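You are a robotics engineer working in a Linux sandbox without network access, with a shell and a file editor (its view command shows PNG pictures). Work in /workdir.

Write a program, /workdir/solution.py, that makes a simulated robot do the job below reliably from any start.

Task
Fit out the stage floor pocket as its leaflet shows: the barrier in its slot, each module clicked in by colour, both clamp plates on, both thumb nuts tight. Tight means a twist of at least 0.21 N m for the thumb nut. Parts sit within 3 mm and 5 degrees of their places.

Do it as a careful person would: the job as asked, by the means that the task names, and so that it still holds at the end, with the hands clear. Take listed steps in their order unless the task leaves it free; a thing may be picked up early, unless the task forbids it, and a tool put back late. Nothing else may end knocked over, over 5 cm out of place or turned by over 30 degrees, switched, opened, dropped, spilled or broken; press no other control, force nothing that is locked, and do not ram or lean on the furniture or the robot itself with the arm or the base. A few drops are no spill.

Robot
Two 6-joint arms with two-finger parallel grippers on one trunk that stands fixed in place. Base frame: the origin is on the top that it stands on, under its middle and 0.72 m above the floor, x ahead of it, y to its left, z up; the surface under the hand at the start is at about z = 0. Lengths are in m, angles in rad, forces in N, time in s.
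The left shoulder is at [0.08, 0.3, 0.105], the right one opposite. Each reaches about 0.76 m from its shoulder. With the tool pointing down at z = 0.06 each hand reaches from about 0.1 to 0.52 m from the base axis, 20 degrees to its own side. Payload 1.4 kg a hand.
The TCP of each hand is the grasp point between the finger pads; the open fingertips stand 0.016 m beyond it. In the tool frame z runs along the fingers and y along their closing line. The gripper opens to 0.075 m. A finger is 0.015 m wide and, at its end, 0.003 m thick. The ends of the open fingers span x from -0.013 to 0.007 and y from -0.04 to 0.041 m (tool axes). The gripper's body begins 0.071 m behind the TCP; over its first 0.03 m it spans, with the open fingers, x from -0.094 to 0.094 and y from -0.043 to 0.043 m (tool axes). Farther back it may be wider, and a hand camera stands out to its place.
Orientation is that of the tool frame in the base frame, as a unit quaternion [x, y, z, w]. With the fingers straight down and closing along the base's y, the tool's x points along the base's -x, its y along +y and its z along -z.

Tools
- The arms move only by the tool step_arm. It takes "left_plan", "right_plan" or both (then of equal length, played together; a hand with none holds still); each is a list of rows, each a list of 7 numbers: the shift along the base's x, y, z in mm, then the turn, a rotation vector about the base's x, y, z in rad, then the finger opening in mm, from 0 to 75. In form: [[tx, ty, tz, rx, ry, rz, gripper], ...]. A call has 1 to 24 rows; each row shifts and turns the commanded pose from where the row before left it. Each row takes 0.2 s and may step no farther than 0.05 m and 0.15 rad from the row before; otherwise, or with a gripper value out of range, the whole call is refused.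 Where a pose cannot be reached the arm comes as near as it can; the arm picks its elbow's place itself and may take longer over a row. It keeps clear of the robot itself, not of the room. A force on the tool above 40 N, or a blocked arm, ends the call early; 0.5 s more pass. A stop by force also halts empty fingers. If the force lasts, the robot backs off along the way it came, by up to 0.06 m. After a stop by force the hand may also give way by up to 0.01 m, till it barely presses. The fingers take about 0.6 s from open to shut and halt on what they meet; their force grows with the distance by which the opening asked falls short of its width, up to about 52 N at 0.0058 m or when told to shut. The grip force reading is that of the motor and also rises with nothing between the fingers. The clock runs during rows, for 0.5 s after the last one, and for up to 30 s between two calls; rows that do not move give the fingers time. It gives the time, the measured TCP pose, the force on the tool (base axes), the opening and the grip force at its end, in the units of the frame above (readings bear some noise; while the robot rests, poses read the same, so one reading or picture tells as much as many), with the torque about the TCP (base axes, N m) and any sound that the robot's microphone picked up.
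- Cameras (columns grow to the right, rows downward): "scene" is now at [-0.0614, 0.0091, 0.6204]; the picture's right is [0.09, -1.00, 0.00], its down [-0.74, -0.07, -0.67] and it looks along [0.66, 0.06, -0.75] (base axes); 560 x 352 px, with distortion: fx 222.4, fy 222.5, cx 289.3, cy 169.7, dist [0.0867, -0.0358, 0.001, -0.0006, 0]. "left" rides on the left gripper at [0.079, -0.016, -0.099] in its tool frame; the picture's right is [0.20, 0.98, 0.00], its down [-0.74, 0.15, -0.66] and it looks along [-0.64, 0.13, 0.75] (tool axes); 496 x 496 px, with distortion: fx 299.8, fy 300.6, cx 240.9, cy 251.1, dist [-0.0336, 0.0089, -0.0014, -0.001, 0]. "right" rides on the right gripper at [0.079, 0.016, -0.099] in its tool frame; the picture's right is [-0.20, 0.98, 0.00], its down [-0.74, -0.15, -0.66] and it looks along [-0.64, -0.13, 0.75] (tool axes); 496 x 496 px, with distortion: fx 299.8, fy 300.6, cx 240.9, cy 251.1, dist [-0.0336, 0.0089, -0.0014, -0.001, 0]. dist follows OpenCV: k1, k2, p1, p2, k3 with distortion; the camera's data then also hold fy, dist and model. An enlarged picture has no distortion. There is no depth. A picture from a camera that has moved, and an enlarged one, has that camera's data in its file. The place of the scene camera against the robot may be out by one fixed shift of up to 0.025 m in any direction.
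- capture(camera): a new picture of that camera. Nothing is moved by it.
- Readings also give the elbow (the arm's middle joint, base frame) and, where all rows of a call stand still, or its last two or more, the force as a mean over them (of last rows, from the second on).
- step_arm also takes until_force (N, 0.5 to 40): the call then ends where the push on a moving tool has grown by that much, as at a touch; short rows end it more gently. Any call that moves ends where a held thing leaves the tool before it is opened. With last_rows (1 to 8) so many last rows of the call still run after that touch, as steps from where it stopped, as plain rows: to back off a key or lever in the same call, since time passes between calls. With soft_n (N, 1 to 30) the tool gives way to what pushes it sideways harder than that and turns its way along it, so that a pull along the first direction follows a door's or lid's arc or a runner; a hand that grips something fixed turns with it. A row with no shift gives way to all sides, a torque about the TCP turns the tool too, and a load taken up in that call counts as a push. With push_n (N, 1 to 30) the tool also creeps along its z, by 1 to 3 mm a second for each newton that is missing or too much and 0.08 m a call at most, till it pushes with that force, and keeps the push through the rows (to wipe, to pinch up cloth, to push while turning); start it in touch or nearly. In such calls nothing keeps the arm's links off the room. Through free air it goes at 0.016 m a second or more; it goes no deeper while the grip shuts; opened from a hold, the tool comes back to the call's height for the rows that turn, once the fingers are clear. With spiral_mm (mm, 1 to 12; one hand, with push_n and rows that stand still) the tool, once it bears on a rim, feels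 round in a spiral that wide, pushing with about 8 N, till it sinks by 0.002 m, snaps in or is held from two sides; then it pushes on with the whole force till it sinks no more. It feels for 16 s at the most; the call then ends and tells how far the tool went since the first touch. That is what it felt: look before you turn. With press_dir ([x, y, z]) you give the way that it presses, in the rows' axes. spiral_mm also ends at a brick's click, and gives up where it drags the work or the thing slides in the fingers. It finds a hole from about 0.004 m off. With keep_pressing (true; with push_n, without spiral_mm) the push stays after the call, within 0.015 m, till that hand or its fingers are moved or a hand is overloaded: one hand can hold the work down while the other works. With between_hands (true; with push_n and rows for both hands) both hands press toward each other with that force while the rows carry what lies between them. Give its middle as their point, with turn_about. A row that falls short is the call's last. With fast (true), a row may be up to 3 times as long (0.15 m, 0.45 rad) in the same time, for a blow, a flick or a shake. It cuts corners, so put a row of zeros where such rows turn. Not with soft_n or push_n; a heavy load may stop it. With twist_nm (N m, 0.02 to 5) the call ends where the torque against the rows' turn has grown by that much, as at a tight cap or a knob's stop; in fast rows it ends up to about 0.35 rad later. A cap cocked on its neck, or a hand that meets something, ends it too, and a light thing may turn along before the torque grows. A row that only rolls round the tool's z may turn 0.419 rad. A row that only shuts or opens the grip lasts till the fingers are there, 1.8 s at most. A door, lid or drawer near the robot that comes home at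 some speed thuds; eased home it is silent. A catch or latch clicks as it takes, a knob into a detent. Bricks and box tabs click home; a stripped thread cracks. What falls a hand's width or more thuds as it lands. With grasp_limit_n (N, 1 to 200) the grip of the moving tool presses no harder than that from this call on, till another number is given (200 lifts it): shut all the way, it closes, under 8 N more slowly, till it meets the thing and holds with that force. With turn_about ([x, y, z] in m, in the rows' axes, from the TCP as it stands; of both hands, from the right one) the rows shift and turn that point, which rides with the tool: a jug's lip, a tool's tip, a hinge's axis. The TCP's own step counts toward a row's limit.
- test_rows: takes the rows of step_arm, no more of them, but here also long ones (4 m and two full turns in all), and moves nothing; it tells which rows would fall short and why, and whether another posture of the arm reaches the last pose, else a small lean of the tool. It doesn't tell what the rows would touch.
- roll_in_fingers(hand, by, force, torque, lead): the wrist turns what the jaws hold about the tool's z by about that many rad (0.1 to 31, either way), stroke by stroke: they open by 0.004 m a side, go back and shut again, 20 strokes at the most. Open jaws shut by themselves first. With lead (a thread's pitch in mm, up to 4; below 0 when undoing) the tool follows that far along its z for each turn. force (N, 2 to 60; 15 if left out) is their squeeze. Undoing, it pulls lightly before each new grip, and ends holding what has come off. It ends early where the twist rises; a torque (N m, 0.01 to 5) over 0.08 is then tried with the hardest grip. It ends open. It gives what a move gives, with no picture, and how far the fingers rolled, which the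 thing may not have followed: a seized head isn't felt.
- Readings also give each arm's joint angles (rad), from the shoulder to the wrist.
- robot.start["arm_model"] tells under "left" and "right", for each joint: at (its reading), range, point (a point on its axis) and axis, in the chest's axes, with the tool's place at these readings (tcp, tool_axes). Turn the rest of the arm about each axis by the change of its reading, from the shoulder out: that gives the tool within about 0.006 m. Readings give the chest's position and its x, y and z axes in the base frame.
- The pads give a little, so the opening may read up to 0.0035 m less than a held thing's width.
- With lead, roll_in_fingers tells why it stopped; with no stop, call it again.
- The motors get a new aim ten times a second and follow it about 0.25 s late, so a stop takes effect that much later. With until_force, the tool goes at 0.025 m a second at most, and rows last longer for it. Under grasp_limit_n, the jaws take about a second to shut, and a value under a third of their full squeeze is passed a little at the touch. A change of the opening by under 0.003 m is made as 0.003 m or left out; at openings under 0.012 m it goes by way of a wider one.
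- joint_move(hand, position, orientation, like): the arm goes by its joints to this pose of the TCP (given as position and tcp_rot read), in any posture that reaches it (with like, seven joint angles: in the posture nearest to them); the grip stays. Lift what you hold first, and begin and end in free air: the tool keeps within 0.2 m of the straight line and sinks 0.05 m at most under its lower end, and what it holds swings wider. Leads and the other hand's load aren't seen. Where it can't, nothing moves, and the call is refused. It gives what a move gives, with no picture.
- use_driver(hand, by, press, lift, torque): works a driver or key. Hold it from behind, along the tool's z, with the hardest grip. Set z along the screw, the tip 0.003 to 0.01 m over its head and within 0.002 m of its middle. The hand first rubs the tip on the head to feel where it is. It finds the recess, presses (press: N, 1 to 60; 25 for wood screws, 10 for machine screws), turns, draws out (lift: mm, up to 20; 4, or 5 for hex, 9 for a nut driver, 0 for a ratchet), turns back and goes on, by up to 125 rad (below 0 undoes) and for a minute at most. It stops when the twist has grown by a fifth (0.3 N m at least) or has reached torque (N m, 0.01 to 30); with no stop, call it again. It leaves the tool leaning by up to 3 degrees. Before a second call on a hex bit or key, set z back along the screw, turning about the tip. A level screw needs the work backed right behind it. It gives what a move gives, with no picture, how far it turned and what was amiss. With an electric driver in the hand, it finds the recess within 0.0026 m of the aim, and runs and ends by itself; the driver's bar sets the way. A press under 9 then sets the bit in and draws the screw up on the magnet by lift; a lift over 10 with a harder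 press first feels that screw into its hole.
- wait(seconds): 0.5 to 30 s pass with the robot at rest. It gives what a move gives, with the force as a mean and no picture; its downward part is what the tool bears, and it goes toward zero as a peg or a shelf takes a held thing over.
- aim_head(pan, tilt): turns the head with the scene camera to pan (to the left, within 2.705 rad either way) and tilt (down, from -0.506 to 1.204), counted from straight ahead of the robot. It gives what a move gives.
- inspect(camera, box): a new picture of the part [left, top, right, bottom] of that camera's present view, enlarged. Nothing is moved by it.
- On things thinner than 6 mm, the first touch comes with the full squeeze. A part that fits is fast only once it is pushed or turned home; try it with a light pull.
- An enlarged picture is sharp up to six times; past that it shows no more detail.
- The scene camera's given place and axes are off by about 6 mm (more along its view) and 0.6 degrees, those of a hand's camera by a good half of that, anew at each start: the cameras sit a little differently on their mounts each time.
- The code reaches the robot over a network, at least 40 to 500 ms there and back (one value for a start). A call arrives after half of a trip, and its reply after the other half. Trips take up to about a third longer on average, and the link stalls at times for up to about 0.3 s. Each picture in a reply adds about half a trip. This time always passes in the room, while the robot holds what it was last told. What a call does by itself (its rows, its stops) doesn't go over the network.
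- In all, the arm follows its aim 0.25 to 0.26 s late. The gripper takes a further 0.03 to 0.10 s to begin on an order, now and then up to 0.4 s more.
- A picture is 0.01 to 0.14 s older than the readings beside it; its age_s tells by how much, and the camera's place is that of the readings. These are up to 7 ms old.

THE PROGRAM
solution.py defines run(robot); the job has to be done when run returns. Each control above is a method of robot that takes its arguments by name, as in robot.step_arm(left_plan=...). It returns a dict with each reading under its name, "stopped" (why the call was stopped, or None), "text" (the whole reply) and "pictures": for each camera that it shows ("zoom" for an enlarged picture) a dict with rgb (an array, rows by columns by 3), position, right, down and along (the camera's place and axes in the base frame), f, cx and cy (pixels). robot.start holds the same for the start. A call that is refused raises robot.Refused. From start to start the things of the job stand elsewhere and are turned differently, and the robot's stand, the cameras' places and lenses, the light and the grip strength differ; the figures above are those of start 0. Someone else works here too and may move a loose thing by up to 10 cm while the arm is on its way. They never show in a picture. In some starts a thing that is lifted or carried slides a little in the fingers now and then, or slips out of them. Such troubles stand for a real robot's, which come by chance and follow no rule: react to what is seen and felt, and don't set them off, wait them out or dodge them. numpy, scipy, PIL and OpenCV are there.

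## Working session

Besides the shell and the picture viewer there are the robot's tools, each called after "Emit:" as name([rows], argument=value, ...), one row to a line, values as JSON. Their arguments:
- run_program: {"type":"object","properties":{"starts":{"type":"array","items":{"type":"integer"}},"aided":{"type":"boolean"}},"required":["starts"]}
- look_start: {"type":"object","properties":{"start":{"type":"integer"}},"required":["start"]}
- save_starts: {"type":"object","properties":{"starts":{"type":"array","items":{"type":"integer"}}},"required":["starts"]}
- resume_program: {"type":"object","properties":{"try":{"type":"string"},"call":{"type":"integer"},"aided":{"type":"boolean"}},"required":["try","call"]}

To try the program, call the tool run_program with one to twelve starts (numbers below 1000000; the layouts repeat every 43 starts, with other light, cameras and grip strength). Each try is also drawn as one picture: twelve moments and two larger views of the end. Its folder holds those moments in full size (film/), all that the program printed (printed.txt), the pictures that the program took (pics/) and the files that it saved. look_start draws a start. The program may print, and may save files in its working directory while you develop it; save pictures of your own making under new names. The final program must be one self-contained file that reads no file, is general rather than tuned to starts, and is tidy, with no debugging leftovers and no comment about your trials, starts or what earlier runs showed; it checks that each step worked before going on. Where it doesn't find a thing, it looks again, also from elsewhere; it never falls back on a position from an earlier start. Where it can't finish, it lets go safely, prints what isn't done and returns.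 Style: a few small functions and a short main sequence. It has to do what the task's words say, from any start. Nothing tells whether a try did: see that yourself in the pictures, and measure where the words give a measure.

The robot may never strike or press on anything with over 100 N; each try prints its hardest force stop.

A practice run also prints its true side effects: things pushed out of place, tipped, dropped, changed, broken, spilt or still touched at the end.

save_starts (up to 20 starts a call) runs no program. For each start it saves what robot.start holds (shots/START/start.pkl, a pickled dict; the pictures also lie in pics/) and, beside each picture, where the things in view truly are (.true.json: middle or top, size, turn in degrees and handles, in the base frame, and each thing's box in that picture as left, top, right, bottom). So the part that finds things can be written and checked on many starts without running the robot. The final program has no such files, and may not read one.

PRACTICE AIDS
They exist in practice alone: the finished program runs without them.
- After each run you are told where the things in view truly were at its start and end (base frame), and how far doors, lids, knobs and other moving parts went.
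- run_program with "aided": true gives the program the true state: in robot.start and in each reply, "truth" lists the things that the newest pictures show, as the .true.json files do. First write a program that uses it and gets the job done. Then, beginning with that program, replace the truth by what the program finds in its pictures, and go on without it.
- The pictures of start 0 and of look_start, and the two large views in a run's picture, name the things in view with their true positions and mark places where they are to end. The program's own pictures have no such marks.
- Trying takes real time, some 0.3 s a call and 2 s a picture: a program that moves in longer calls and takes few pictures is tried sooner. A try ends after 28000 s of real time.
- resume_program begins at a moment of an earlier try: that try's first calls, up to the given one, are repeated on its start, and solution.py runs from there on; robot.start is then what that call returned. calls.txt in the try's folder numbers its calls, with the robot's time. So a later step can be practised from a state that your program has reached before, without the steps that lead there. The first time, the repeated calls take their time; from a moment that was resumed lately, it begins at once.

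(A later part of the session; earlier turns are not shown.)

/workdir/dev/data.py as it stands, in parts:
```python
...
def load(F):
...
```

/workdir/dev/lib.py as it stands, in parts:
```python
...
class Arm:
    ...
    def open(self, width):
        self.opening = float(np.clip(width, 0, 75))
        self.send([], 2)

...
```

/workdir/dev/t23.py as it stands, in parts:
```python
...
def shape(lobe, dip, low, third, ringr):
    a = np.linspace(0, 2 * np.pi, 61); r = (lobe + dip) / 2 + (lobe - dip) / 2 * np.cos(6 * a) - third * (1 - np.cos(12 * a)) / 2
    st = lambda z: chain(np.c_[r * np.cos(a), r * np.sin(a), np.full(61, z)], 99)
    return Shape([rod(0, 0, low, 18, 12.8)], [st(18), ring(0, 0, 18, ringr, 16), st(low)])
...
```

Emit:
run_program(starts=[20,21,22,23,24,25,26,27,28,29,30,31])

```text
start 20: the program ran to its end; ended at 1798 s after 1174 calls; force stops 0; side effects: none; picture: runs/026_start20/film.png
truly, at the start (base frame, m): red barrier middle [0.224, 0.075, 0.027], turned -99.0 degrees; clamp plate middle [0.489, 0.405, 0.02], turned -81.0 degrees; clamp plate middle [0.455, -0.19, 0.02], turned -90.0 degrees; red audio module middle [0.231, -0.215, 0.017], turned -109.0 degrees; blue audio module middle [0.18, 0.267, 0.017], turned -107.0 degrees; yellow audio module middle [0.224, 0.38, 0.017], turned -45.0 degrees; green audio module middle [0.151, -0.04, 0.017], turned 115.0 degrees; orange power module middle [0.3, 0.296, 0.017], turned -127.0 degrees; white power module middle [0.372, -0.196, 0.017], turned 53.0 degrees; white power module middle [0.369, 0.371, 0.017], turned -161.0 degrees; orange power module middle [0.278, -0.086, 0.017], turned 103.0 degrees; thumb nut middle [0.35, 0.445, 0.009], turned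 129.0 degrees; thumb nut middle [0.297, -0.309, 0.009], turned 11.0 degrees; batten rest middle [0.455, -0.19, 0.008], turned -90.0 degrees; batten rest middle [0.489, 0.405, 0.008], turned -81.0 degrees; floor pocket middle [0.38, 0.1, 0.043], turned -90.0 degrees
truly, at the end (base frame, m): red barrier middle [0.38, 0.101, 0.045], turned -90.0 degrees; clamp plate middle [0.334, 0.101, 0.064], turned 90.0 degrees; clamp plate middle [0.425, 0.1, 0.064], turned 90.0 degrees; red audio module middle [0.334, 0.198, 0.047], turned 90.0 degrees; blue audio module middle [0.334, 0.142, 0.047], turned 0.0 degrees; yellow audio module middle [0.334, 0.058, 0.047], turned 89.0 degrees; green audio module middle [0.334, 0.002, 0.047], turned 90.0 degrees; orange power module middle [0.426, 0.198, 0.047], turned 180.0 degrees; white power module middle [0.426, 0.058, 0.047], turned 0.0 degrees; white power module middle [0.426, 0.142, 0.047], turned 90.0 degrees; orange power module middle [0.426, 0.002, 0.047], turned 179.0 degrees; thumb nut middle [0.426, 0.1, 0.076], turned 42.0 degrees; thumb nut middle [0.334, 0.1, 0.076], turned -18.0 degrees
Trying again: the dark plate is not in its seat.
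The pocket is fitted out.

start 21: the program ran to its end; ended at 1878 s after 1215 calls; force stops 0; side effects: none; picture: runs/026_start21/film.png
truly, at the start (base frame, m): red barrier middle [0.223, 0.018, 0.027], turned -122.0 degrees; clamp plate middle [0.55, 0.298, 0.02], turned -87.0 degrees; clamp plate middle [0.432, -0.343, 0.02], turned -86.0 degrees; red audio module middle [0.231, -0.28, 0.017], turned -143.0 degrees; blue audio module middle [0.236, 0.148, 0.017], turned 71.0 degrees; yellow audio module middle [0.132, 0.126, 0.017], turned 86.0 degrees; green audio module middle [0.301, -0.269, 0.017], turned -177.0 degrees; orange power module middle [0.302, 0.183, 0.017], turned -178.0 degrees; white power module middle [0.299, -0.194, 0.023], turned -87.0 degrees; white power module middle [0.419, 0.313, 0.017], turned 169.0 degrees; orange power module middle [0.356, -0.201, 0.023], turned -104.0 degrees; thumb nut middle [0.213, 0.249, 0.009], turned 153.0 degrees; thumb nut middle [0.331, -0.389, 0.009], turned 89.0 degrees; batten rest middle [0.432, -0.343, 0.008], turned -86.0 degrees; batten rest middle [0.55, 0.298, 0.008], turned -87.0 degrees; floor pocket middle [0.38, 0.0, 0.043], turned -90.0 degrees
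truly, at the end (base frame, m): red barrier middle [0.38, 0.001, 0.045], turned -90.0 degrees; clamp plate middle [0.426, 0.001, 0.064], turned -90.0 degrees; clamp plate middle [0.334, 0.0, 0.064], turned -90.0 degrees; red audio module middle [0.334, 0.098, 0.047], turned 180.0 degrees; blue audio module middle [0.334, 0.042, 0.047], turned 90.0 degrees; yellow audio module middle [0.334, -0.042, 0.047], turned 0.0 degrees; green audio module middle [0.334, -0.098, 0.047], turned -90.0 degrees; orange power module middle [0.426, 0.098, 0.047], turned 179.0 degrees; white power module middle [0.426, 0.042, 0.047], turned 180.0 degrees; white power module middle [0.426, -0.042, 0.047], turned -179.0 degrees; orange power module middle [0.426, -0.098, 0.047], turned 0.0 degrees; thumb nut middle [0.426, 0.0, 0.076], turned 163.0 degrees; thumb nut middle [0.334, 0.0, 0.076], turned 69.0 degrees
The pocket is fitted out.

start 22: the program ran to its end; ended at 2160 s after 1348 calls; force stops 0; side effects: none; picture: runs/026_start22/film.png
truly, at the start (base frame, m): red barrier middle [0.221, 0.083, 0.027], turned -79.0 degrees; clamp plate middle [0.522, 0.377, 0.02], turned -99.0 degrees; clamp plate middle [0.491, -0.177, 0.02], turned -95.0 degrees; red audio module middle [0.243, -0.198, 0.017], turned 106.0 degrees; blue audio module middle [0.151, 0.219, 0.017], turned 82.0 degrees; yellow audio module middle [0.235, 0.227, 0.017], turned 176.0 degrees; green audio module middle [0.119, 0.006, 0.017], turned -164.0 degrees; orange power module middle [0.295, 0.301, 0.023], turned -119.0 degrees; white power module middle [0.354, -0.176, 0.017], turned -130.0 degrees; white power module middle [0.436, 0.326, 0.017], turned -167.0 degrees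; orange power module middle [0.279, -0.127, 0.017], turned 99.0 degrees; thumb nut middle [0.313, 0.409, 0.009], turned 120.0 degrees; thumb nut middle [0.365, -0.292, 0.009], turned 111.0 degrees; batten rest middle [0.491, -0.177, 0.008], turned -95.0 degrees; batten rest middle [0.522, 0.377, 0.008], turned -99.0 degrees; floor pocket middle [0.38, 0.1, 0.043], turned -90.0 degrees
truly, at the end (base frame, m): red barrier middle [0.38, 0.101, 0.045], turned -90.0 degrees; clamp plate middle [0.334, 0.099, 0.064], turned 90.0 degrees; clamp plate middle [0.427, 0.101, 0.064], turned 90.0 degrees; red audio module middle [0.334, 0.198, 0.047], turned -90.0 degrees; blue audio module middle [0.334, 0.142, 0.047], turned 90.0 degrees; yellow audio module middle [0.334, 0.058, 0.047], turned -90.0 degrees; green audio module middle [0.334, 0.002, 0.047], turned -90.0 degrees; orange power module middle [0.426, 0.198, 0.047], turned -92.0 degrees; white power module middle [0.426, 0.058, 0.047], turned -180.0 degrees; white power module middle [0.426, 0.142, 0.047], turned -90.0 degrees; orange power module middle [0.426, 0.002, 0.047], turned 179.0 degrees; thumb nut middle [0.426, 0.1, 0.076], turned -78.0 degrees; thumb nut middle [0.334, 0.1, 0.076], turned -137.0 degrees
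Trying again: there is no free way.
Trying again: something is in the way of the blue module.
Trying again: the dark plate has slipped out of the fingers.
The pocket is fitted out.

start 23: the program ran to its end; ended at 2112 s after 1224 calls; force stops 0; side effects: none; picture: runs/026_start23/film.png
truly, at the start (base frame, m): red barrier middle [0.222, 0.018, 0.027], turned -95.0 degrees; clamp plate middle [0.467, 0.403, 0.02], turned -92.0 degrees; clamp plate middle [0.494, -0.209, 0.02], turned -101.0 degrees; red audio module middle [0.359, -0.178, 0.017], turned 176.0 degrees; blue audio module middle [0.235, 0.301, 0.017], turned 116.0 degrees; yellow audio module middle [0.223, 0.395, 0.023], turned -52.0 degrees; green audio module middle [0.31, -0.084, 0.017], turned 105.0 degrees; orange power module middle [0.236, 0.221, 0.017], turned 12.0 degrees; white power module middle [0.281, -0.258, 0.017], turned -20.0 degrees; white power module middle [0.314, 0.302, 0.017], turned -114.0 degrees; orange power module middle [0.406, -0.091, 0.017], turned -88.0 degrees; thumb nut middle [0.365, 0.402, 0.009], turned 102.0 degrees; thumb nut middle [0.399, -0.258, 0.009], turned -30.0 degrees; batten rest middle [0.467, 0.403, 0.008], turned -92.0 degrees; batten rest middle [0.494, -0.209, 0.008], turned -101.0 degrees; floor pocket middle [0.38, 0.1, 0.043], turned -90.0 degrees
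truly, at the end (base frame, m): red barrier middle [0.38, 0.101, 0.045], turned -90.0 degrees; clamp plate middle [0.425, 0.1, 0.064], turned 90.0 degrees; clamp plate middle [0.333, 0.1, 0.064], turned -90.0 degrees; red audio module middle [0.334, 0.198, 0.047], turned 90.0 degrees; blue audio module middle [0.334, 0.142, 0.047], turned -90.0 degrees; yellow audio module middle [0.334, 0.058, 0.047], turned 90.0 degrees; green audio module middle [0.334, 0.002, 0.047], turned 90.0 degrees; orange power module middle [0.426, 0.198, 0.047], turned 90.0 degrees; white power module middle [0.426, 0.058, 0.047], turned 90.0 degrees; white power module middle [0.426, 0.142, 0.047], turned -90.0 degrees; orange power module middle [0.426, 0.002, 0.047], turned -90.0 degrees; thumb nut middle [0.426, 0.1, 0.076], turned -78.0 degrees; thumb nut middle [0.334, 0.1, 0.076], turned 39.0 degrees
Trying again: the orange module has slipped out of the fingers.
The pocket is fitted out.

start 24: the program ran to its end; ended at 1553 s after 891 calls; force stops 0; side effects: none; picture: runs/026_start24/film.png
truly, at the start (base frame, m): red barrier middle [0.248, 0.015, 0.027], turned -86.0 degrees; clamp plate middle [0.54, 0.288, 0.02], turned -105.0 degrees; clamp plate middle [0.478, -0.334, 0.02], turned -87.0 degrees; red audio module middle [0.273, -0.231, 0.017], turned -81.0 degrees; blue audio module middle [0.285, 0.251, 0.023], turned -110.0 degrees; yellow audio module middle [0.199, 0.209, 0.017], turned -71.0 degrees; green audio module middle [0.188, -0.149, 0.017], turned -58.0 degrees; orange power module middle [0.271, 0.181, 0.023], turned -88.0 degrees; white power module middle [0.398, -0.313, 0.023], turned -63.0 degrees; white power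 module middle [0.378, 0.247, 0.023], turned -42.0 degrees; orange power module middle [0.26, -0.138, 0.023], turned -72.0 degrees; thumb nut middle [0.372, 0.324, 0.009], turned 145.0 degrees; thumb nut middle [0.228, -0.325, 0.009], turned 57.0 degrees; batten rest middle [0.478, -0.334, 0.008], turned -87.0 degrees; batten rest middle [0.54, 0.288, 0.008], turned -105.0 degrees; floor pocket leaflet middle [0.645, -0.134, 0.133], turned -91.0 degrees
truly, at the end (base frame, m): red barrier middle [0.38, 0.0, 0.045], turned -90.0 degrees; clamp plate middle [0.425, 0.0, 0.064], turned 90.0 degrees; clamp plate middle [0.334, -0.001, 0.064], turned 90.0 degrees; red audio module middle [0.334, 0.098, 0.047], turned 0.0 degrees; blue audio module middle [0.334, 0.042, 0.047], turned -180.0 degrees; yellow audio module middle [0.334, -0.042, 0.047], turned -180.0 degrees; green audio module middle [0.334, -0.098, 0.047], turned -89.0 degrees; orange power module middle [0.426, 0.098, 0.047], turned 1.0 degrees; white power module middle [0.426, -0.042, 0.047], turned -1.0 degrees; white power module middle [0.426, 0.042, 0.047], turned -90.0 degrees; orange power module middle [0.426, -0.098, 0.047], turned 1.0 degrees; thumb nut middle [0.426, 0.0, 0.076], turned 100.0 degrees; thumb nut middle [0.334, 0.0, 0.076], turned 43.0 degrees
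The pocket is fitted out.

start 25: the program ran to its end; ended at 1861 s after 1084 calls; force stops 0; side effects: none; picture: runs/026_start25/film.png
truly, at the start (base frame, m): red barrier middle [0.233, 0.035, 0.027], turned -102.0 degrees; clamp plate middle [0.455, 0.39, 0.02], turned -90.0 degrees; clamp plate middle [0.454, -0.21, 0.02], turned -92.0 degrees; red audio module middle [0.267, -0.207, 0.017], turned -121.0 degrees; blue audio module middle [0.284, 0.321, 0.017], turned -73.0 degrees; yellow audio module middle [0.241, 0.246, 0.017], turned 75.0 degrees; green audio module middle [0.128, -0.066, 0.017], turned 157.0 degrees; orange power module middle [0.376, 0.303, 0.017], turned 40.0 degrees; white power module middle [0.348, -0.209, 0.017], turned 55.0 degrees; white power module middle [0.391, 0.39, 0.023], turned -93.0 degrees; orange power module middle [0.327, -0.12, 0.017], turned 158.0 degrees; thumb nut middle [0.198, -0.185, 0.009], turned 90.0 degrees; batten rest middle [0.454, -0.21, 0.008], turned -92.0 degrees; batten rest middle [0.455, 0.39, 0.008], turned -90.0 degrees; floor pocket middle [0.38, 0.1, 0.043], turned -90.0 degrees; floor pocket leaflet middle [0.632, 0.08, 0.133], turned -81.0 degrees
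truly, at the end (base frame, m): red barrier middle [0.38, 0.101, 0.045], turned -90.0 degrees; clamp plate middle [0.425, 0.1, 0.064], turned 90.0 degrees; clamp plate middle [0.334, 0.099, 0.064], turned -90.0 degrees; red audio module middle [0.334, 0.198, 0.047], turned -90.0 degrees; blue audio module middle [0.334, 0.142, 0.047], turned -90.0 degrees; yellow audio module middle [0.334, 0.058, 0.047], turned 90.0 degrees; green audio module middle [0.334, 0.002, 0.047], turned 180.0 degrees; orange power module middle [0.426, 0.198, 0.047], turned 0.0 degrees; white power module middle [0.426, 0.058, 0.047], turned 0.0 degrees; white power module middle [0.426, 0.142, 0.047], turned 180.0 degrees; orange power module middle [0.426, 0.002, 0.047], turned 0.0 degrees; thumb nut middle [0.426, 0.1, 0.076], turned 101.0 degrees; thumb nut middle [0.334, 0.1, 0.076], turned 41.0 degrees
The pocket is fitted out.

start 26: the program ran to its end; ended at 1756 s after 1233 calls; force stops 0; side effects: none; picture: runs/026_start26/film.png
truly, at the start (base frame, m): red barrier middle [0.264, -0.253, 0.027], turned -25.0 degrees; clamp plate middle [0.267, 0.169, 0.02], turned -74.0 degrees; clamp plate middle [0.679, -0.276, 0.02], turned -47.0 degrees; red audio module middle [0.45, -0.466, 0.017], turned 87.0 degrees; blue audio module middle [0.184, -0.124, 0.017], turned -20.0 degrees; yellow audio module middle [0.129, -0.164, 0.017], turned 155.0 degrees; green audio module middle [0.519, -0.34, 0.017], turned -130.0 degrees; orange power module middle [0.151, -0.013, 0.017], turned 68.0 degrees; white power module middle [0.588, -0.278, 0.017], turned 134.0 degrees; white power module middle [0.107, 0.06, 0.017], turned 147.0 degrees; orange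 power module middle [0.431, -0.352, 0.023], turned -43.0 degrees; thumb nut middle [0.02, 0.118, 0.009], turned -13.0 degrees; thumb nut middle [0.63, -0.39, 0.009], turned -51.0 degrees; slotted block middle [0.264, -0.253, 0.01], turned -25.0 degrees; floor pocket middle [0.375, -0.12, 0.043], turned -45.0 degrees; batten rest middle [0.267, 0.169, 0.008], turned -74.0 degrees
truly, at the end (base frame, m): red barrier middle [0.375, -0.121, 0.045], turned 135.0 degrees; clamp plate middle [0.407, -0.087, 0.064], turned 135.0 degrees; clamp plate middle [0.342, -0.153, 0.064], turned 135.0 degrees; red audio module middle [0.273, -0.083, 0.047], turned -45.0 degrees; blue audio module middle [0.312, -0.123, 0.047], turned 45.0 degrees; yellow audio module middle [0.372, -0.182, 0.047], turned -134.0 degrees; green audio module middle [0.411, -0.222, 0.047], turned -44.0 degrees; orange power module middle [0.477, -0.157, 0.047], turned -45.0 degrees; white power module middle [0.437, -0.117, 0.047], turned -45.0 degrees; white power module middle [0.378, -0.058, 0.047], turned 46.0 degrees; orange power module middle [0.338, -0.018, 0.047], turned -45.0 degrees; thumb nut middle [0.342, -0.153, 0.076], turned -93.0 degrees; thumb nut middle [0.407, -0.088, 0.076], turned 25.0 degrees; slotted block middle [0.264, -0.252, 0.01], turned -25.0 degrees
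The pocket is fitted out.

start 27: the program ran to its end; ended at 1593 s after 1033 calls; force stops 0; side effects: none; picture: runs/026_start27/film.png
truly, at the start (base frame, m): red barrier middle [0.22, 0.159, 0.027], turned -88.0 degrees; clamp plate middle [0.45, 0.399, 0.02], turned -79.0 degrees; clamp plate middle [0.464, -0.207, 0.02], turned -90.0 degrees; red audio module middle [0.24, -0.145, 0.017], turned 24.0 degrees; blue audio module middle [0.237, 0.317, 0.017], turned -144.0 degrees; yellow audio module middle [0.164, 0.315, 0.017], turned 19.0 degrees; green audio module middle [0.147, 0.023, 0.017], turned -116.0 degrees; orange power module middle [0.322, 0.303, 0.017], turned -138.0 degrees; white power module middle [0.258, -0.224, 0.017], turned 94.0 degrees; white power module middle [0.364, 0.37, 0.023], turned -100.0 degrees; orange power module middle [0.309, -0.11, 0.017], turned -8.0 degrees; thumb nut middle [0.386, -0.255, 0.009], turned 15.0 degrees; batten rest middle [0.464, -0.207, 0.008], turned -90.0 degrees; batten rest middle [0.45, 0.399, 0.008], turned -79.0 degrees; floor pocket middle [0.38, 0.1, 0.043], turned -90.0 degrees; slotted block middle [0.22, 0.159, 0.01], turned -88.0 degrees
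truly, at the end (base frame, m): red barrier middle [0.38, 0.101, 0.045], turned -90.0 degrees; clamp plate middle [0.426, 0.1, 0.064], turned -90.0 degrees; clamp plate middle [0.334, 0.1, 0.064], turned -90.0 degrees; red audio module middle [0.334, 0.198, 0.047], turned 91.0 degrees; blue audio module middle [0.334, 0.142, 0.047], turned 91.0 degrees; yellow audio module middle [0.334, 0.058, 0.047], turned 0.0 degrees; green audio module middle [0.334, 0.002, 0.047], turned -89.0 degrees; orange power module middle [0.426, 0.198, 0.047], turned 0.0 degrees; white power module middle [0.426, 0.058, 0.047], turned -1.0 degrees; white power module middle [0.426, 0.142, 0.047], turned 180.0 degrees; orange power module middle [0.426, 0.002, 0.047], turned -90.0 degrees; thumb nut middle [0.334, 0.1, 0.076], turned 164.0 degrees; thumb nut middle [0.426, 0.1, 0.076], turned 99.0 degrees
The pocket is fitted out.

start 28: the program ran to its end; ended at 1900 s after 1142 calls; force stops 0; side effects: none; picture: runs/026_start28/film.png
truly, at the start (base frame, m): red barrier middle [0.227, -0.038, 0.027], turned -95.0 degrees; clamp plate middle [0.468, 0.312, 0.02], turned -97.0 degrees; clamp plate middle [0.47, -0.316, 0.02], turned -85.0 degrees; red audio module middle [0.218, -0.285, 0.017], turned -112.0 degrees; blue audio module middle [0.143, 0.053, 0.017], turned 96.0 degrees; yellow audio module middle [0.166, 0.22, 0.017], turned 59.0 degrees; green audio module middle [0.194, -0.202, 0.017], turned 168.0 degrees; orange power module middle [0.304, 0.225, 0.023], turned -99.0 degrees; white power module middle [0.379, -0.213, 0.017], turned -139.0 degrees; white power module middle [0.369, 0.251, 0.017], turned -31.0 degrees; orange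 power module middle [0.298, -0.258, 0.017], turned 55.0 degrees; thumb nut middle [0.341, 0.359, 0.009], turned 95.0 degrees; thumb nut middle [0.271, -0.386, 0.009], turned -154.0 degrees; batten rest middle [0.468, 0.312, 0.008], turned -97.0 degrees; batten rest middle [0.47, -0.316, 0.008], turned -85.0 degrees; floor pocket middle [0.38, 0.0, 0.043], turned -90.0 degrees
truly, at the end (base frame, m): red barrier middle [0.38, 0.001, 0.045], turned -90.0 degrees; clamp plate middle [0.427, 0.0, 0.064], turned -90.0 degrees; clamp plate middle [0.334, -0.001, 0.064], turned -90.0 degrees; red audio module middle [0.334, 0.098, 0.047], turned -90.0 degrees; blue audio module middle [0.334, 0.042, 0.047], turned 90.0 degrees; yellow audio module middle [0.334, -0.042, 0.047], turned -90.0 degrees; green audio module middle [0.334, -0.098, 0.047], turned 0.0 degrees; orange power module middle [0.426, 0.098, 0.047], turned -91.0 degrees; white power module middle [0.426, -0.042, 0.047], turned 180.0 degrees; white power module middle [0.426, 0.042, 0.047], turned 0.0 degrees; orange power module middle [0.426, -0.098, 0.047], turned -1.0 degrees; thumb nut middle [0.426, 0.0, 0.076], turned -77.0 degrees; thumb nut middle [0.334, 0.0, 0.076], turned -20.0 degrees
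The pocket is fitted out.

start 29: the program ran to its end; ended at 2078 s after 1359 calls; force stops 0; side effects: none; picture: runs/026_start29/film.png
truly, at the start (base frame, m): red barrier middle [0.213, 0.085, 0.027], turned -91.0 degrees; clamp plate middle [0.538, 0.401, 0.02], turned -92.0 degrees; clamp plate middle [0.461, -0.204, 0.02], turned -96.0 degrees; red audio module middle [0.3, -0.209, 0.023], turned -130.0 degrees; blue audio module middle [0.132, 0.197, 0.017], turned -125.0 degrees; yellow audio module middle [0.162, 0.327, 0.017], turned -36.0 degrees; green audio module middle [0.251, -0.073, 0.017], turned 80.0 degrees; orange power module middle [0.308, 0.294, 0.017], turned -31.0 degrees; white power module middle [0.381, -0.203, 0.023], turned -51.0 degrees; white power module middle [0.32, 0.391, 0.017], turned -61.0 degrees; orange power module middle [0.365, -0.116, 0.017], turned -168.0 degrees; thumb nut middle [0.394, 0.328, 0.009], turned 116.0 degrees; thumb nut middle [0.266, -0.271, 0.009], turned -152.0 degrees; batten rest middle [0.461, -0.204, 0.008], turned -96.0 degrees; batten rest middle [0.538, 0.401, 0.008], turned -92.0 degrees; floor pocket middle [0.38, 0.1, 0.043], turned -90.0 degrees
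truly, at the end (base frame, m): red barrier middle [0.38, 0.101, 0.045], turned -90.0 degrees; clamp plate middle [0.334, 0.101, 0.064], turned -90.0 degrees; clamp plate middle [0.425, 0.101, 0.064], turned 90.0 degrees; red audio module middle [0.334, 0.198, 0.047], turned 0.0 degrees; blue audio module middle [0.334, 0.142, 0.047], turned 90.0 degrees; yellow audio module middle [0.334, 0.058, 0.047], turned 89.0 degrees; green audio module middle [0.334, 0.002, 0.047], turned -91.0 degrees; orange power module middle [0.426, 0.002, 0.047], turned -2.0 degrees; white power module middle [0.426, 0.058, 0.047], turned 90.0 degrees; white power module middle [0.426, 0.142, 0.047], turned -90.0 degrees; orange power module middle [0.426, 0.198, 0.047], turned 89.0 degrees; thumb nut middle [0.426, 0.1, 0.076], turned 103.0 degrees; thumb nut middle [0.334, 0.1, 0.076], turned 162.0 degrees
Trying again: the red module is not in its seat.
Trying again: something is in the way of the yellow module.
Trying again: something is in the way of the yellow module.
The pocket is fitted out.

start 30: the program ran to its end; ended at 1577 s after 1019 calls; force stops 0; side effects: none; picture: runs/026_start30/film.png
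truly, at the start (base frame, m): red barrier middle [0.233, 0.007, 0.027], turned -97.0 degrees; clamp plate middle [0.499, 0.317, 0.02], turned -77.0 degrees; clamp plate middle [0.447, -0.341, 0.02], turned -80.0 degrees; red audio module middle [0.276, -0.246, 0.017], turned -158.0 degrees; blue audio module middle [0.13, 0.169, 0.017], turned 27.0 degrees; yellow audio module middle [0.258, 0.355, 0.017], turned 72.0 degrees; green audio module middle [0.238, -0.157, 0.017], turned 136.0 degrees; orange power module middle [0.33, 0.176, 0.017], turned 71.0 degrees; white power module middle [0.357, -0.308, 0.023], turned -73.0 degrees; white power module middle [0.251, 0.196, 0.023], turned -73.0 degrees; orange power module middle [0.352, -0.203, 0.017], turned 125.0 degrees; thumb nut middle [0.353, 0.254, 0.009], turned 29.0 degrees; thumb nut middle [0.234, -0.377, 0.009], turned 147.0 degrees; batten rest middle [0.447, -0.341, 0.008], turned -80.0 degrees; batten rest middle [0.499, 0.317, 0.008], turned -77.0 degrees; floor pocket leaflet middle [0.605, -0.062, 0.133], turned -90.0 degrees
truly, at the end (base frame, m): red barrier middle [0.38, 0.001, 0.045], turned -90.0 degrees; clamp plate middle [0.425, 0.001, 0.064], turned -90.0 degrees; clamp plate middle [0.333, 0.0, 0.064], turned 90.0 degrees; red audio module middle [0.334, 0.098, 0.047], turned 180.0 degrees; blue audio module middle [0.334, 0.042, 0.047], turned 90.0 degrees; yellow audio module middle [0.334, -0.042, 0.047], turned 180.0 degrees; green audio module middle [0.334, -0.098, 0.047], turned -90.0 degrees; orange power module middle [0.426, 0.098, 0.047], turned 90.0 degrees; white power module middle [0.426, -0.042, 0.047], turned 0.0 degrees; white power module middle [0.426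, 0.042, 0.047], turned -90.0 degrees; orange power module middle [0.426, -0.098, 0.047], turned -179.0 degrees; thumb nut middle [0.426, 0.0, 0.076], turned -76.0 degrees; thumb nut middle [0.334, 0.0, 0.076], turned -80.0 degrees
The pocket is fitted out.

start 31: the program ran to its end; ended at 2098 s after 1547 calls; force stops 0; side effects: none; picture: runs/026_start31/film.png
truly, at the start (base frame, m): red barrier middle [0.255, 0.076, 0.027], turned -83.0 degrees; clamp plate middle [0.443, 0.309, 0.02], turned -97.0 degrees; clamp plate middle [0.455, -0.29, 0.02], turned -90.0 degrees; red audio module middle [0.209, -0.368, 0.017], turned -14.0 degrees; blue audio module middle [0.138, 0.193, 0.017], turned -124.0 degrees; yellow audio module middle [0.215, 0.258, 0.017], turned 9.0 degrees; green audio module middle [0.17, -0.08, 0.017], turned 9.0 degrees; orange power module middle [0.34, 0.177, 0.017], turned -101.0 degrees; white power module middle [0.379, -0.263, 0.017], turned -41.0 degrees; white power module middle [0.284, 0.253, 0.017], turned -158.0 degrees; orange power module middle [0.247, -0.127, 0.017], turned -23.0 degrees; thumb nut middle [0.318, 0.359, 0.009], turned 176.0 degrees; thumb nut middle [0.276, -0.381, 0.009], turned 19.0 degrees; batten rest middle [0.443, 0.309, 0.008], turned -97.0 degrees; batten rest middle [0.455, -0.29, 0.008], turned -90.0 degrees; slotted block middle [0.255, 0.076, 0.01], turned -83.0 degrees
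truly, at the end (base frame, m): red barrier middle [0.38, 0.0, 0.045], turned -90.0 degrees; clamp plate middle [0.334, -0.001, 0.064], turned 90.0 degrees; clamp plate middle [0.427, 0.0, 0.064], turned -90.0 degrees; red audio module middle [0.334, 0.098, 0.047], turned -90.0 degrees; blue audio module middle [0.334, 0.042, 0.047], turned 180.0 degrees; yellow audio module middle [0.334, -0.042, 0.047], turned 0.0 degrees; green audio module middle [0.334, -0.098, 0.047], turned 1.0 degrees; orange power module middle [0.426, -0.098, 0.047], turned -180.0 degrees; white power module middle [0.426, 0.042, 0.047], turned 180.0 degrees; white power module middle [0.426, -0.042, 0.047], turned 0.0 degrees; orange power module middle [0.426, 0.098, 0.047], turned -90.0 degrees; thumb nut middle [0.426, 0.0, 0.076], turned 146.0 degrees; thumb nut middle [0.334, 0.0, 0.076], turned 33.0 degrees
The pocket is fitted out.
```

```bash
cd /workdir; cp solution.py dev/solution_026.py; ls runs/026_start20; head -c 1500 runs/026_start20/calls.txt; echo; tail -n 12 runs/026_start20/calls.txt | cut -c1-400; cat dev/calls.sh
```

```text
calls.txt
film
film.png
pics
printed.txt
solution.py
1 1.2 s aim_head
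2 1.4 s capture
3 3.2 s capture
4 3.5 s capture
5 4.0 s test_rows
6 9.4 s step_arm
7 10.7 s step_arm
8 10.8 s test_rows
9 16.2 s step_arm
10 17.5 s step_arm
11 18.8 s aim_head
12 18.9 s capture
13 19.1 s inspect
14 19.3 s inspect
15 19.5 s inspect
16 19.6 s inspect
17 19.8 s inspect
18 20.0 s inspect
19 20.2 s inspect
20 20.4 s inspect
21 20.6 s inspect
22 35.2 s test_rows
23 40.7 s step_arm
24 43.1 s step_arm
25 43.3 s capture
26 44.5 s test_rows
27 48.2 s step_arm
28 48.3 s capture
29 48.9 s test_rows
30 54.3 s step_arm
31 56.0 s step_arm
32 56.1 s capture
33 56.7 s test_rows
34 62.2 s step_arm
35 64.8 s step_arm
36 65.0 s test_rows
37 70.4 s step_arm
38 73.8 s step_arm
39 74.0 s capture
40 75.2 s test_rows
41 79.1 s step_arm
42 79.2 s capture
43 79.7 s test_rows
44 85.2 s step_arm
45 86.6 s step_arm
46 86.7 s capture
47 87.4 s test_rows
48 92.9 s step_arm
49 96.3 s step_arm
50 96.5 s test_rows
51 102.3 s step_arm
52 105.9 s step_arm
53 106.0 s capture
54 108.4 s step_arm
55 108.5 s capture
56 110.8 s step_arm
57 112.1 s step_arm
58 114.1 s step_arm
59 114.3 s capture
60 114.6 s test_rows
61 114.7 s test_rows
62 114.9 s test_rows
63 115.0 s test_rows
64 118.0 s step_arm
65 118.2 s capture
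66 118.7 s inspect
67 120.8 s step_arm
68 120.9 s capture
69 121.5 s inspect
70 124.4 s step_arm
71 124.5 s capture
72 125.0 s inspect
73 127.6 s step_arm
74 130.0 s step_arm
75 131.4 s step_arm
76 131.6 s capture
77 132.1 s inspect
78 133.8 s step_arm
79 135.1 s step_arm

1163 1777.9 s step_arm
1164 1779.1 s step_arm
1165 1780.4 s step_arm
1166 1781.7 s step_arm
1167 1782.9 s step_arm
1168 1784.9 s step_arm
1169 1786.2 s step_arm
1170 1787.4 s step_arm
1171 1789.5 s step_arm
1172 1789.6 s test_rows
1173 1795.1 s step_arm
1174 1797.5 s step_arm
#!/bin/bash
# calls.sh folder first last [exclude-regex] [width]
awk -v a=$2 -v b=$3 '$1+0>=a && $1+0<=b' /workdir/runs/$1/notes.txt | grep -Ev " route |${4:-zzzz}" | sed 's/\[ */[/g; s/  */ /g; s/ \]/]/g' | sed -E 's/([0-9]\.[0-9]{2})[0-9]+/\1/g' | cut -c1-${5:-150}
```

View /workdir/runs/026_start29/film.png

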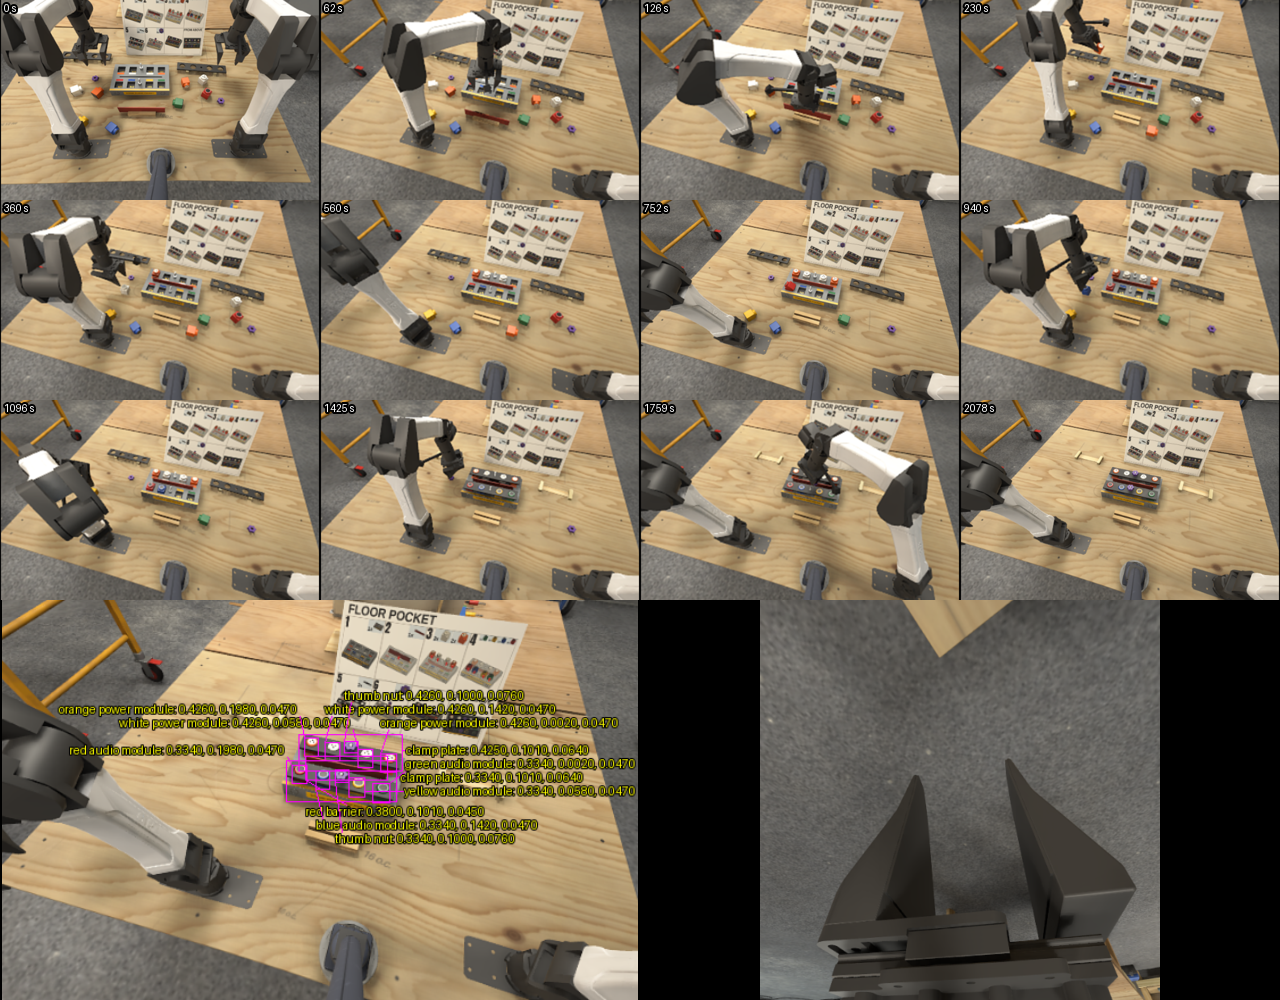

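```bash
cd /workdir; for f in runs/02[0-5]*; do [ -f $f/notes.txt ] && awk -v f=${f#runs/} '/ sight /{s=$0} / turn /{p2=p1; p1=$6" "$7} /screwed/{t=$5} /DONE purple/{gsub(/[][]/,"",s); n=split(s,a," "); l=$0; gsub(/[][]/,"",l); m=split(l,b," "); if (a[n-1]!="") printf "%s start %.0f end %.0f diff %d turned %s last %s | %s\n", f, a[n-1], b[m-1], ((b[m-1]-a[n-1])%30+30)%30, t, p2, p1}' $f/notes.txt; done > /tmp/nuts.txt; wc -l /tmp/nuts.txt; awk '{h[$7]++} END{for(k in h) printf "%s:%s ",k,h[k]}' /tmp/nuts.txt; echo; awk '$7<8||$7>17' /tmp/nuts.txt; echo; awk '{e=($5%30+30)%30; if(e<8||e>17) print}' /tmp/nuts.txt | head -20; ls runs/026_start31/pics | grep png | tail -42 | tr '\n' ' '
```

```text
52 /tmp/nuts.txt
0:3 9:4 10:9 11:8 12:18 13:9 15:1 
020_start2 start 29 end 29 diff 0 turned 2159.43 last 31.42 True | 2.29 True
021_start13 start 30 end 30 diff 0 turned 2172.23 last 29.47 True | 1.99 True
022_start52 start 30 end 30 diff 0 turned 2168.84 last 30.69 True | 2.54 True

020_start2 start 29 end 29 diff 0 turned 2159.43 last 31.42 True | 2.29 True
021_start13 start 30 end 30 diff 0 turned 2172.23 last 29.47 True | 1.99 True
022_start52 start 30 end 30 diff 0 turned 2168.84 last 30.69 True | 2.54 True
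688_right.png 692_right.png 697_right.png 699_right.png 701_right.png 704_right.png 770_right.png 772_right.png 776_right.png 780_right.png 808_right.png 810_right.png 814_right.png 821_right.png 835_left.png 837_left.png 841_left.png 844_left.png 847_left.png 849_left.png 875_right.png 877_right.png 881_right.png 887_right.png 901_left.png 903_left.png 907_left.png 914_left.png 917_left.png 919_left.png 931_left.png 954_left.png 957_left.png 961_left.png 965_left.png 975_left.png 977_left.png 981_left.png 986_left.png 988_left.png 990_left.png 993_left.png 
```

```bash
cd /workdir; ls runs/026_start31/pics/*.png | sed 's|.*/||' | sort -n | tail -32 | tr '\n' ' '; echo; cat dev/pm.py; for s in 20 21 22 23 24 25 26 27 28 29 30 31; do awk -v s=$s '{ if ($4=="step_arm") n++; else { if (n>40) printf "%s:[%d calls, ends %d] ", s, n, $1; n=0 } } END{print ""}' runs/026_start$s/calls.txt; done
```

```text
1137_left.png 1139_left.png 1143_left.png 1147_left.png 1149_left.png 1153_left.png 1156_left.png 1158_left.png 1160_left.png 1163_left.png 1165_left.png 1168_left.png 1171_left.png 1174_left.png 1176_left.png 1179_left.png 1182_left.png 1186_left.png 1188_left.png 1198_left.png 1449_right.png 1451_right.png 1455_right.png 1459_right.png 1461_right.png 1463_right.png 1466_right.png 1469_right.png 1472_right.png 1474_right.png 1477_right.png 1491_left.png 
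"""pm.py FOLDER n n n ... -> /tmp/m.png montage of program pictures"""
import sys, glob, cv2, numpy as np
folder = '/workdir/runs/' + sys.argv[1]
files = sorted((g for g in glob.glob(f'{folder}/pics/*.png') if '/000_' not in g), key=lambda g: int(g.split('/')[-1].split('_')[0]))
ims = []
for n in sys.argv[2:]:
    im = cv2.imread(files[int(n) - 1]); k = 420 / im.shape[0]; im = cv2.resize(im, None, fx=k, fy=k)[:, :420]
    im = np.pad(im, ((0, 0), (0, 420 - im.shape[1]), (0, 0)))
    cv2.putText(im, n, (5, 20), 0, .7, (0, 255, 255), 2); ims.append(im)
while len(ims) % 3 and len(ims) > 3: ims.append(ims[0] * 0)
cv2.imwrite('/tmp/m.png', np.vstack([np.hstack(ims[k:k + 3]) for k in range(0, len(ims), 3)]))
20:[108 calls, ends 1023] 20:[114 calls, ends 1172] 
21:[241 calls, ends 1046] 21:[116 calls, ends 1213] 
22:[252 calls, ends 1173] 22:[114 calls, ends 1346] 
23:[117 calls, ends 1025] 23:[116 calls, ends 1222] 
24:[237 calls, ends 741] 24:[110 calls, ends 889] 
25:[107 calls, ends 940] 25:[99 calls, ends 1082] 
26:[107 calls, ends 1080] 26:[112 calls, ends 1231] 
27:[130 calls, ends 890] 27:[102 calls, ends 1031] 
28:[243 calls, ends 995] 28:[115 calls, ends 1140] 
29:[99 calls, ends 1184] 29:[113 calls, ends 1357] 
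30:[239 calls, ends 863] 30:[109 calls, ends 1017] 
31:[239 calls, ends 1380] 31:[116 calls, ends 1545] 
```

```bash
cd /workdir; cat > dev/pn.py <<'EOF'
"""pn.py FOLDER callno ... -> /tmp/m.png montage of program pictures by their file numbers"""
import sys, glob, cv2, numpy as np
ims = []
for n in sys.argv[2:]:
    im = cv2.imread(glob.glob(f'/workdir/runs/{sys.argv[1]}/pics/{int(n):03d}_*.png')[0]); k = 400 / im.shape[0]; im = cv2.resize(im, None, fx=k, fy=k); c = (im.shape[1] - 400) // 2; im = im[:, max(c, 0):max(c, 0) + 400]
    im = np.ascontiguousarray(np.pad(im, ((0, 0), (0, 400 - im.shape[1]), (0, 0))))
    cv2.putText(im, n, (5, 20), 0, .7, (0, 255, 255), 2); ims.append(im)
while len(ims) % 4 and len(ims) > 4: ims.append(ims[0] * 0)
cv2.imwrite('/tmp/m.png', np.vstack([np.hstack(ims[k:k + 4]) for k in range(0, len(ims), 4)]))
EOF
ls runs/026_start31/pics/*.png | sed 's|.*/||' | sort -n | tail -40 | head -9 | tr '\n' ' '; python3 dev/pn.py 026_start31 1143 1149 1186 1188 1198 1451 1455 1461 1463 1474 1477 1491
```

```text
1105_right.png 1107_right.png 1111_right.png 1118_left.png 1120_left.png 1125_left.png 1133_left.png 1135_left.png 1137_left.png 
```

View /tmp/m.png

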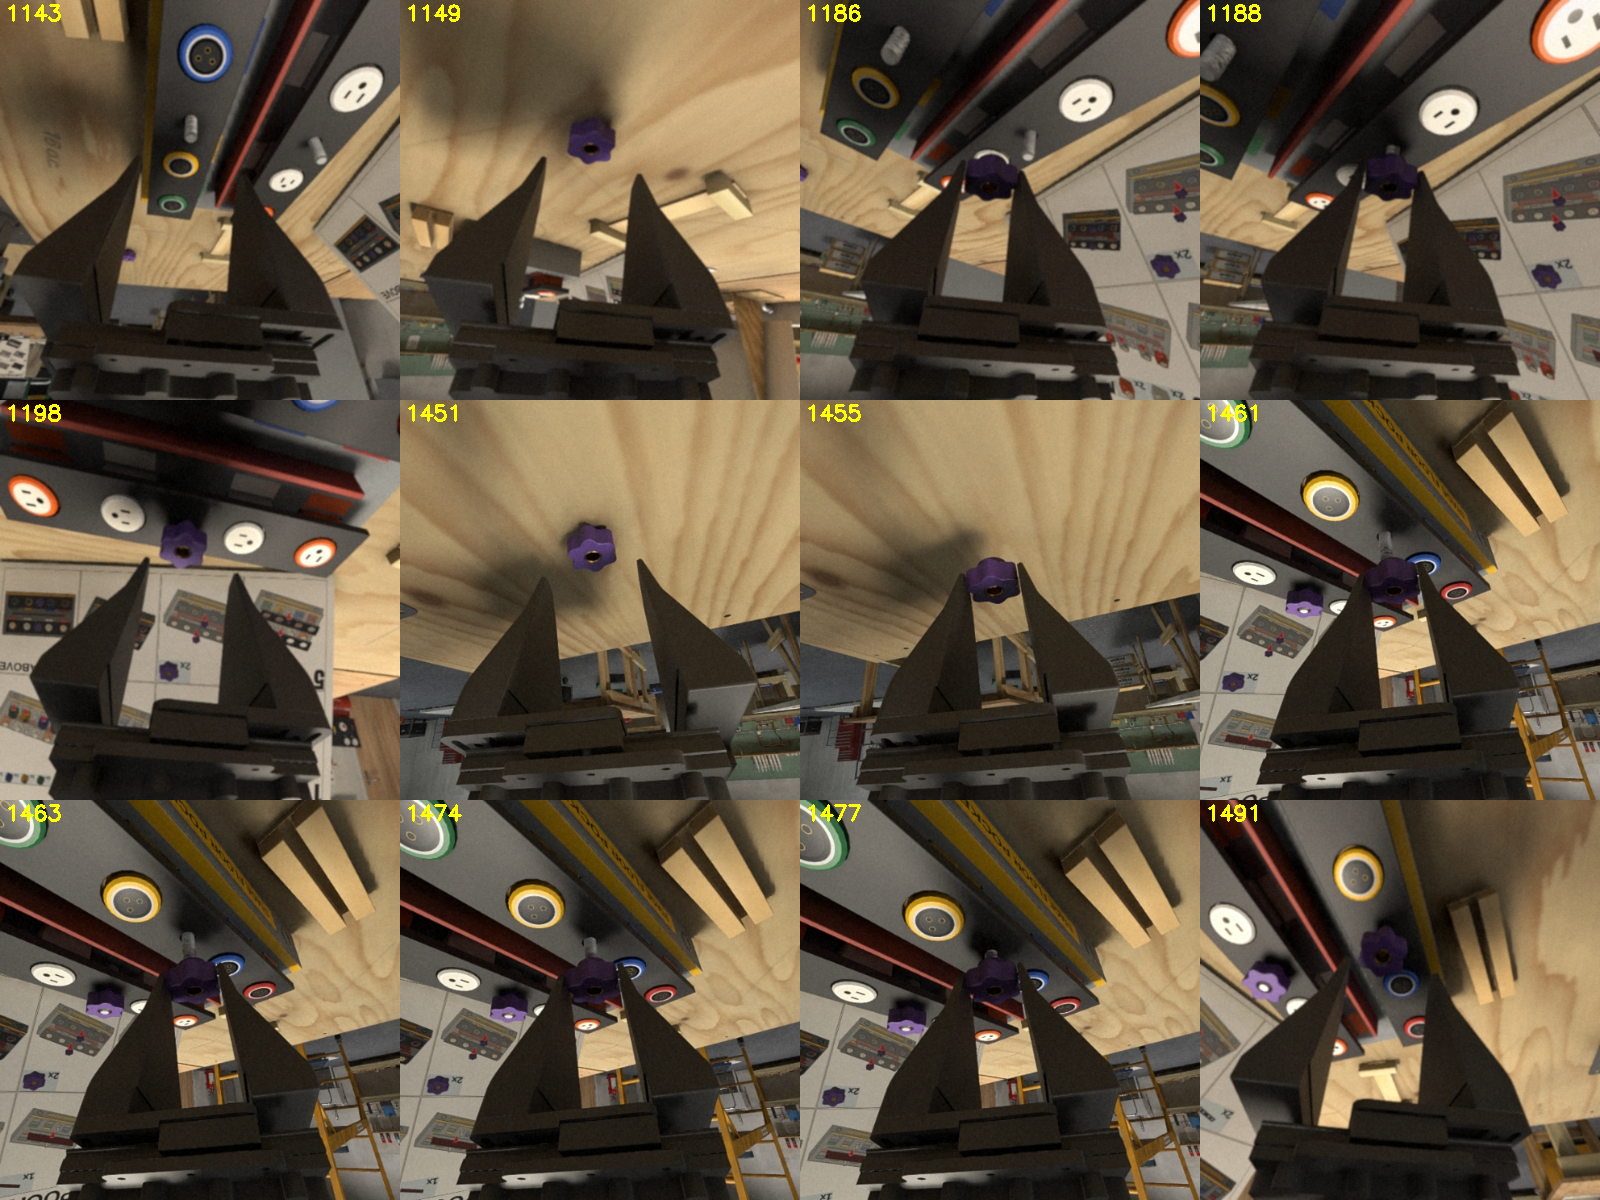

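```bash
cd /workdir; cat > /tmp/x.py <<'EOF'
import sys,glob,pickle,re; import numpy as np
for F in sorted(glob.glob('/workdir/runs/025*'))+sorted(glob.glob('/workdir/runs/022*')):
    try: L=pickle.load(open(F+'/log.pkl','rb'))
    except Exception: continue
    out=[]; last={}
    for e in L:
        T=e[-1] if e[0] in('call','view') else None
        for t in T or []:
            if 'nut' in t['name'] and t['centre'][2]>0.07:
                k=round(t['centre'][0]/0.046); last.setdefault(k,[]).append((round(t['centre'][2]*1000),round(t['yaw'])))
    for k,v in last.items():
        on=[y for z,y in v if 83<=z<=86]; end=[y for z,y in v if z==76]
        if on and end: out.append(f'{on[0]%60:2d}->{end[-1]%60:2d} ({(on[0]-end[-1])%360})')
    print(F[-11:],out)
EOF
python3 /tmp/x.py
```

```text
025_start86 [' 0->42 (18)', ' 0->41 (19)']
025_start87 []
025_start88 ['59->41 (18)', ' 0->39 (21)']
025_start89 [' 0->40 (20)', ' 2->44 (18)']
025_start90 ['59->44 (15)', ' 0->43 (17)']
025_start91 [' 0->42 (18)', ' 0->42 (18)']
025_start92 [' 0->43 (17)', ' 0->40 (20)']
025_start93 [' 0->42 (18)', ' 0->42 (18)']
025_start94 ['59->42 (17)', ' 1->41 (20)']
025_start96 ['29->12 (17)', ' 0->42 (18)']
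025_start97 []
025_start98 ['30->10 (20)', ' 1->44 (17)']
022_start14 ['30->12 (18)', '59->39 (20)']
022_start15 [' 0->40 (20)', ' 1->43 (18)']
022_start16 [' 0->39 (21)']
022_start17 ['30->11 (19)', ' 0->42 (18)']
022_start18 [' 0->42 (18)', '59->39 (20)']
022_start19 ['59->40 (19)', ' 0->43 (17)']
022_start43 [' 1->44 (17)', ' 0->42 (18)']
022_start44 [' 0->40 (20)', '29->10 (19)']
022_start46 []
022_start52 ['45->45 (0)']
```

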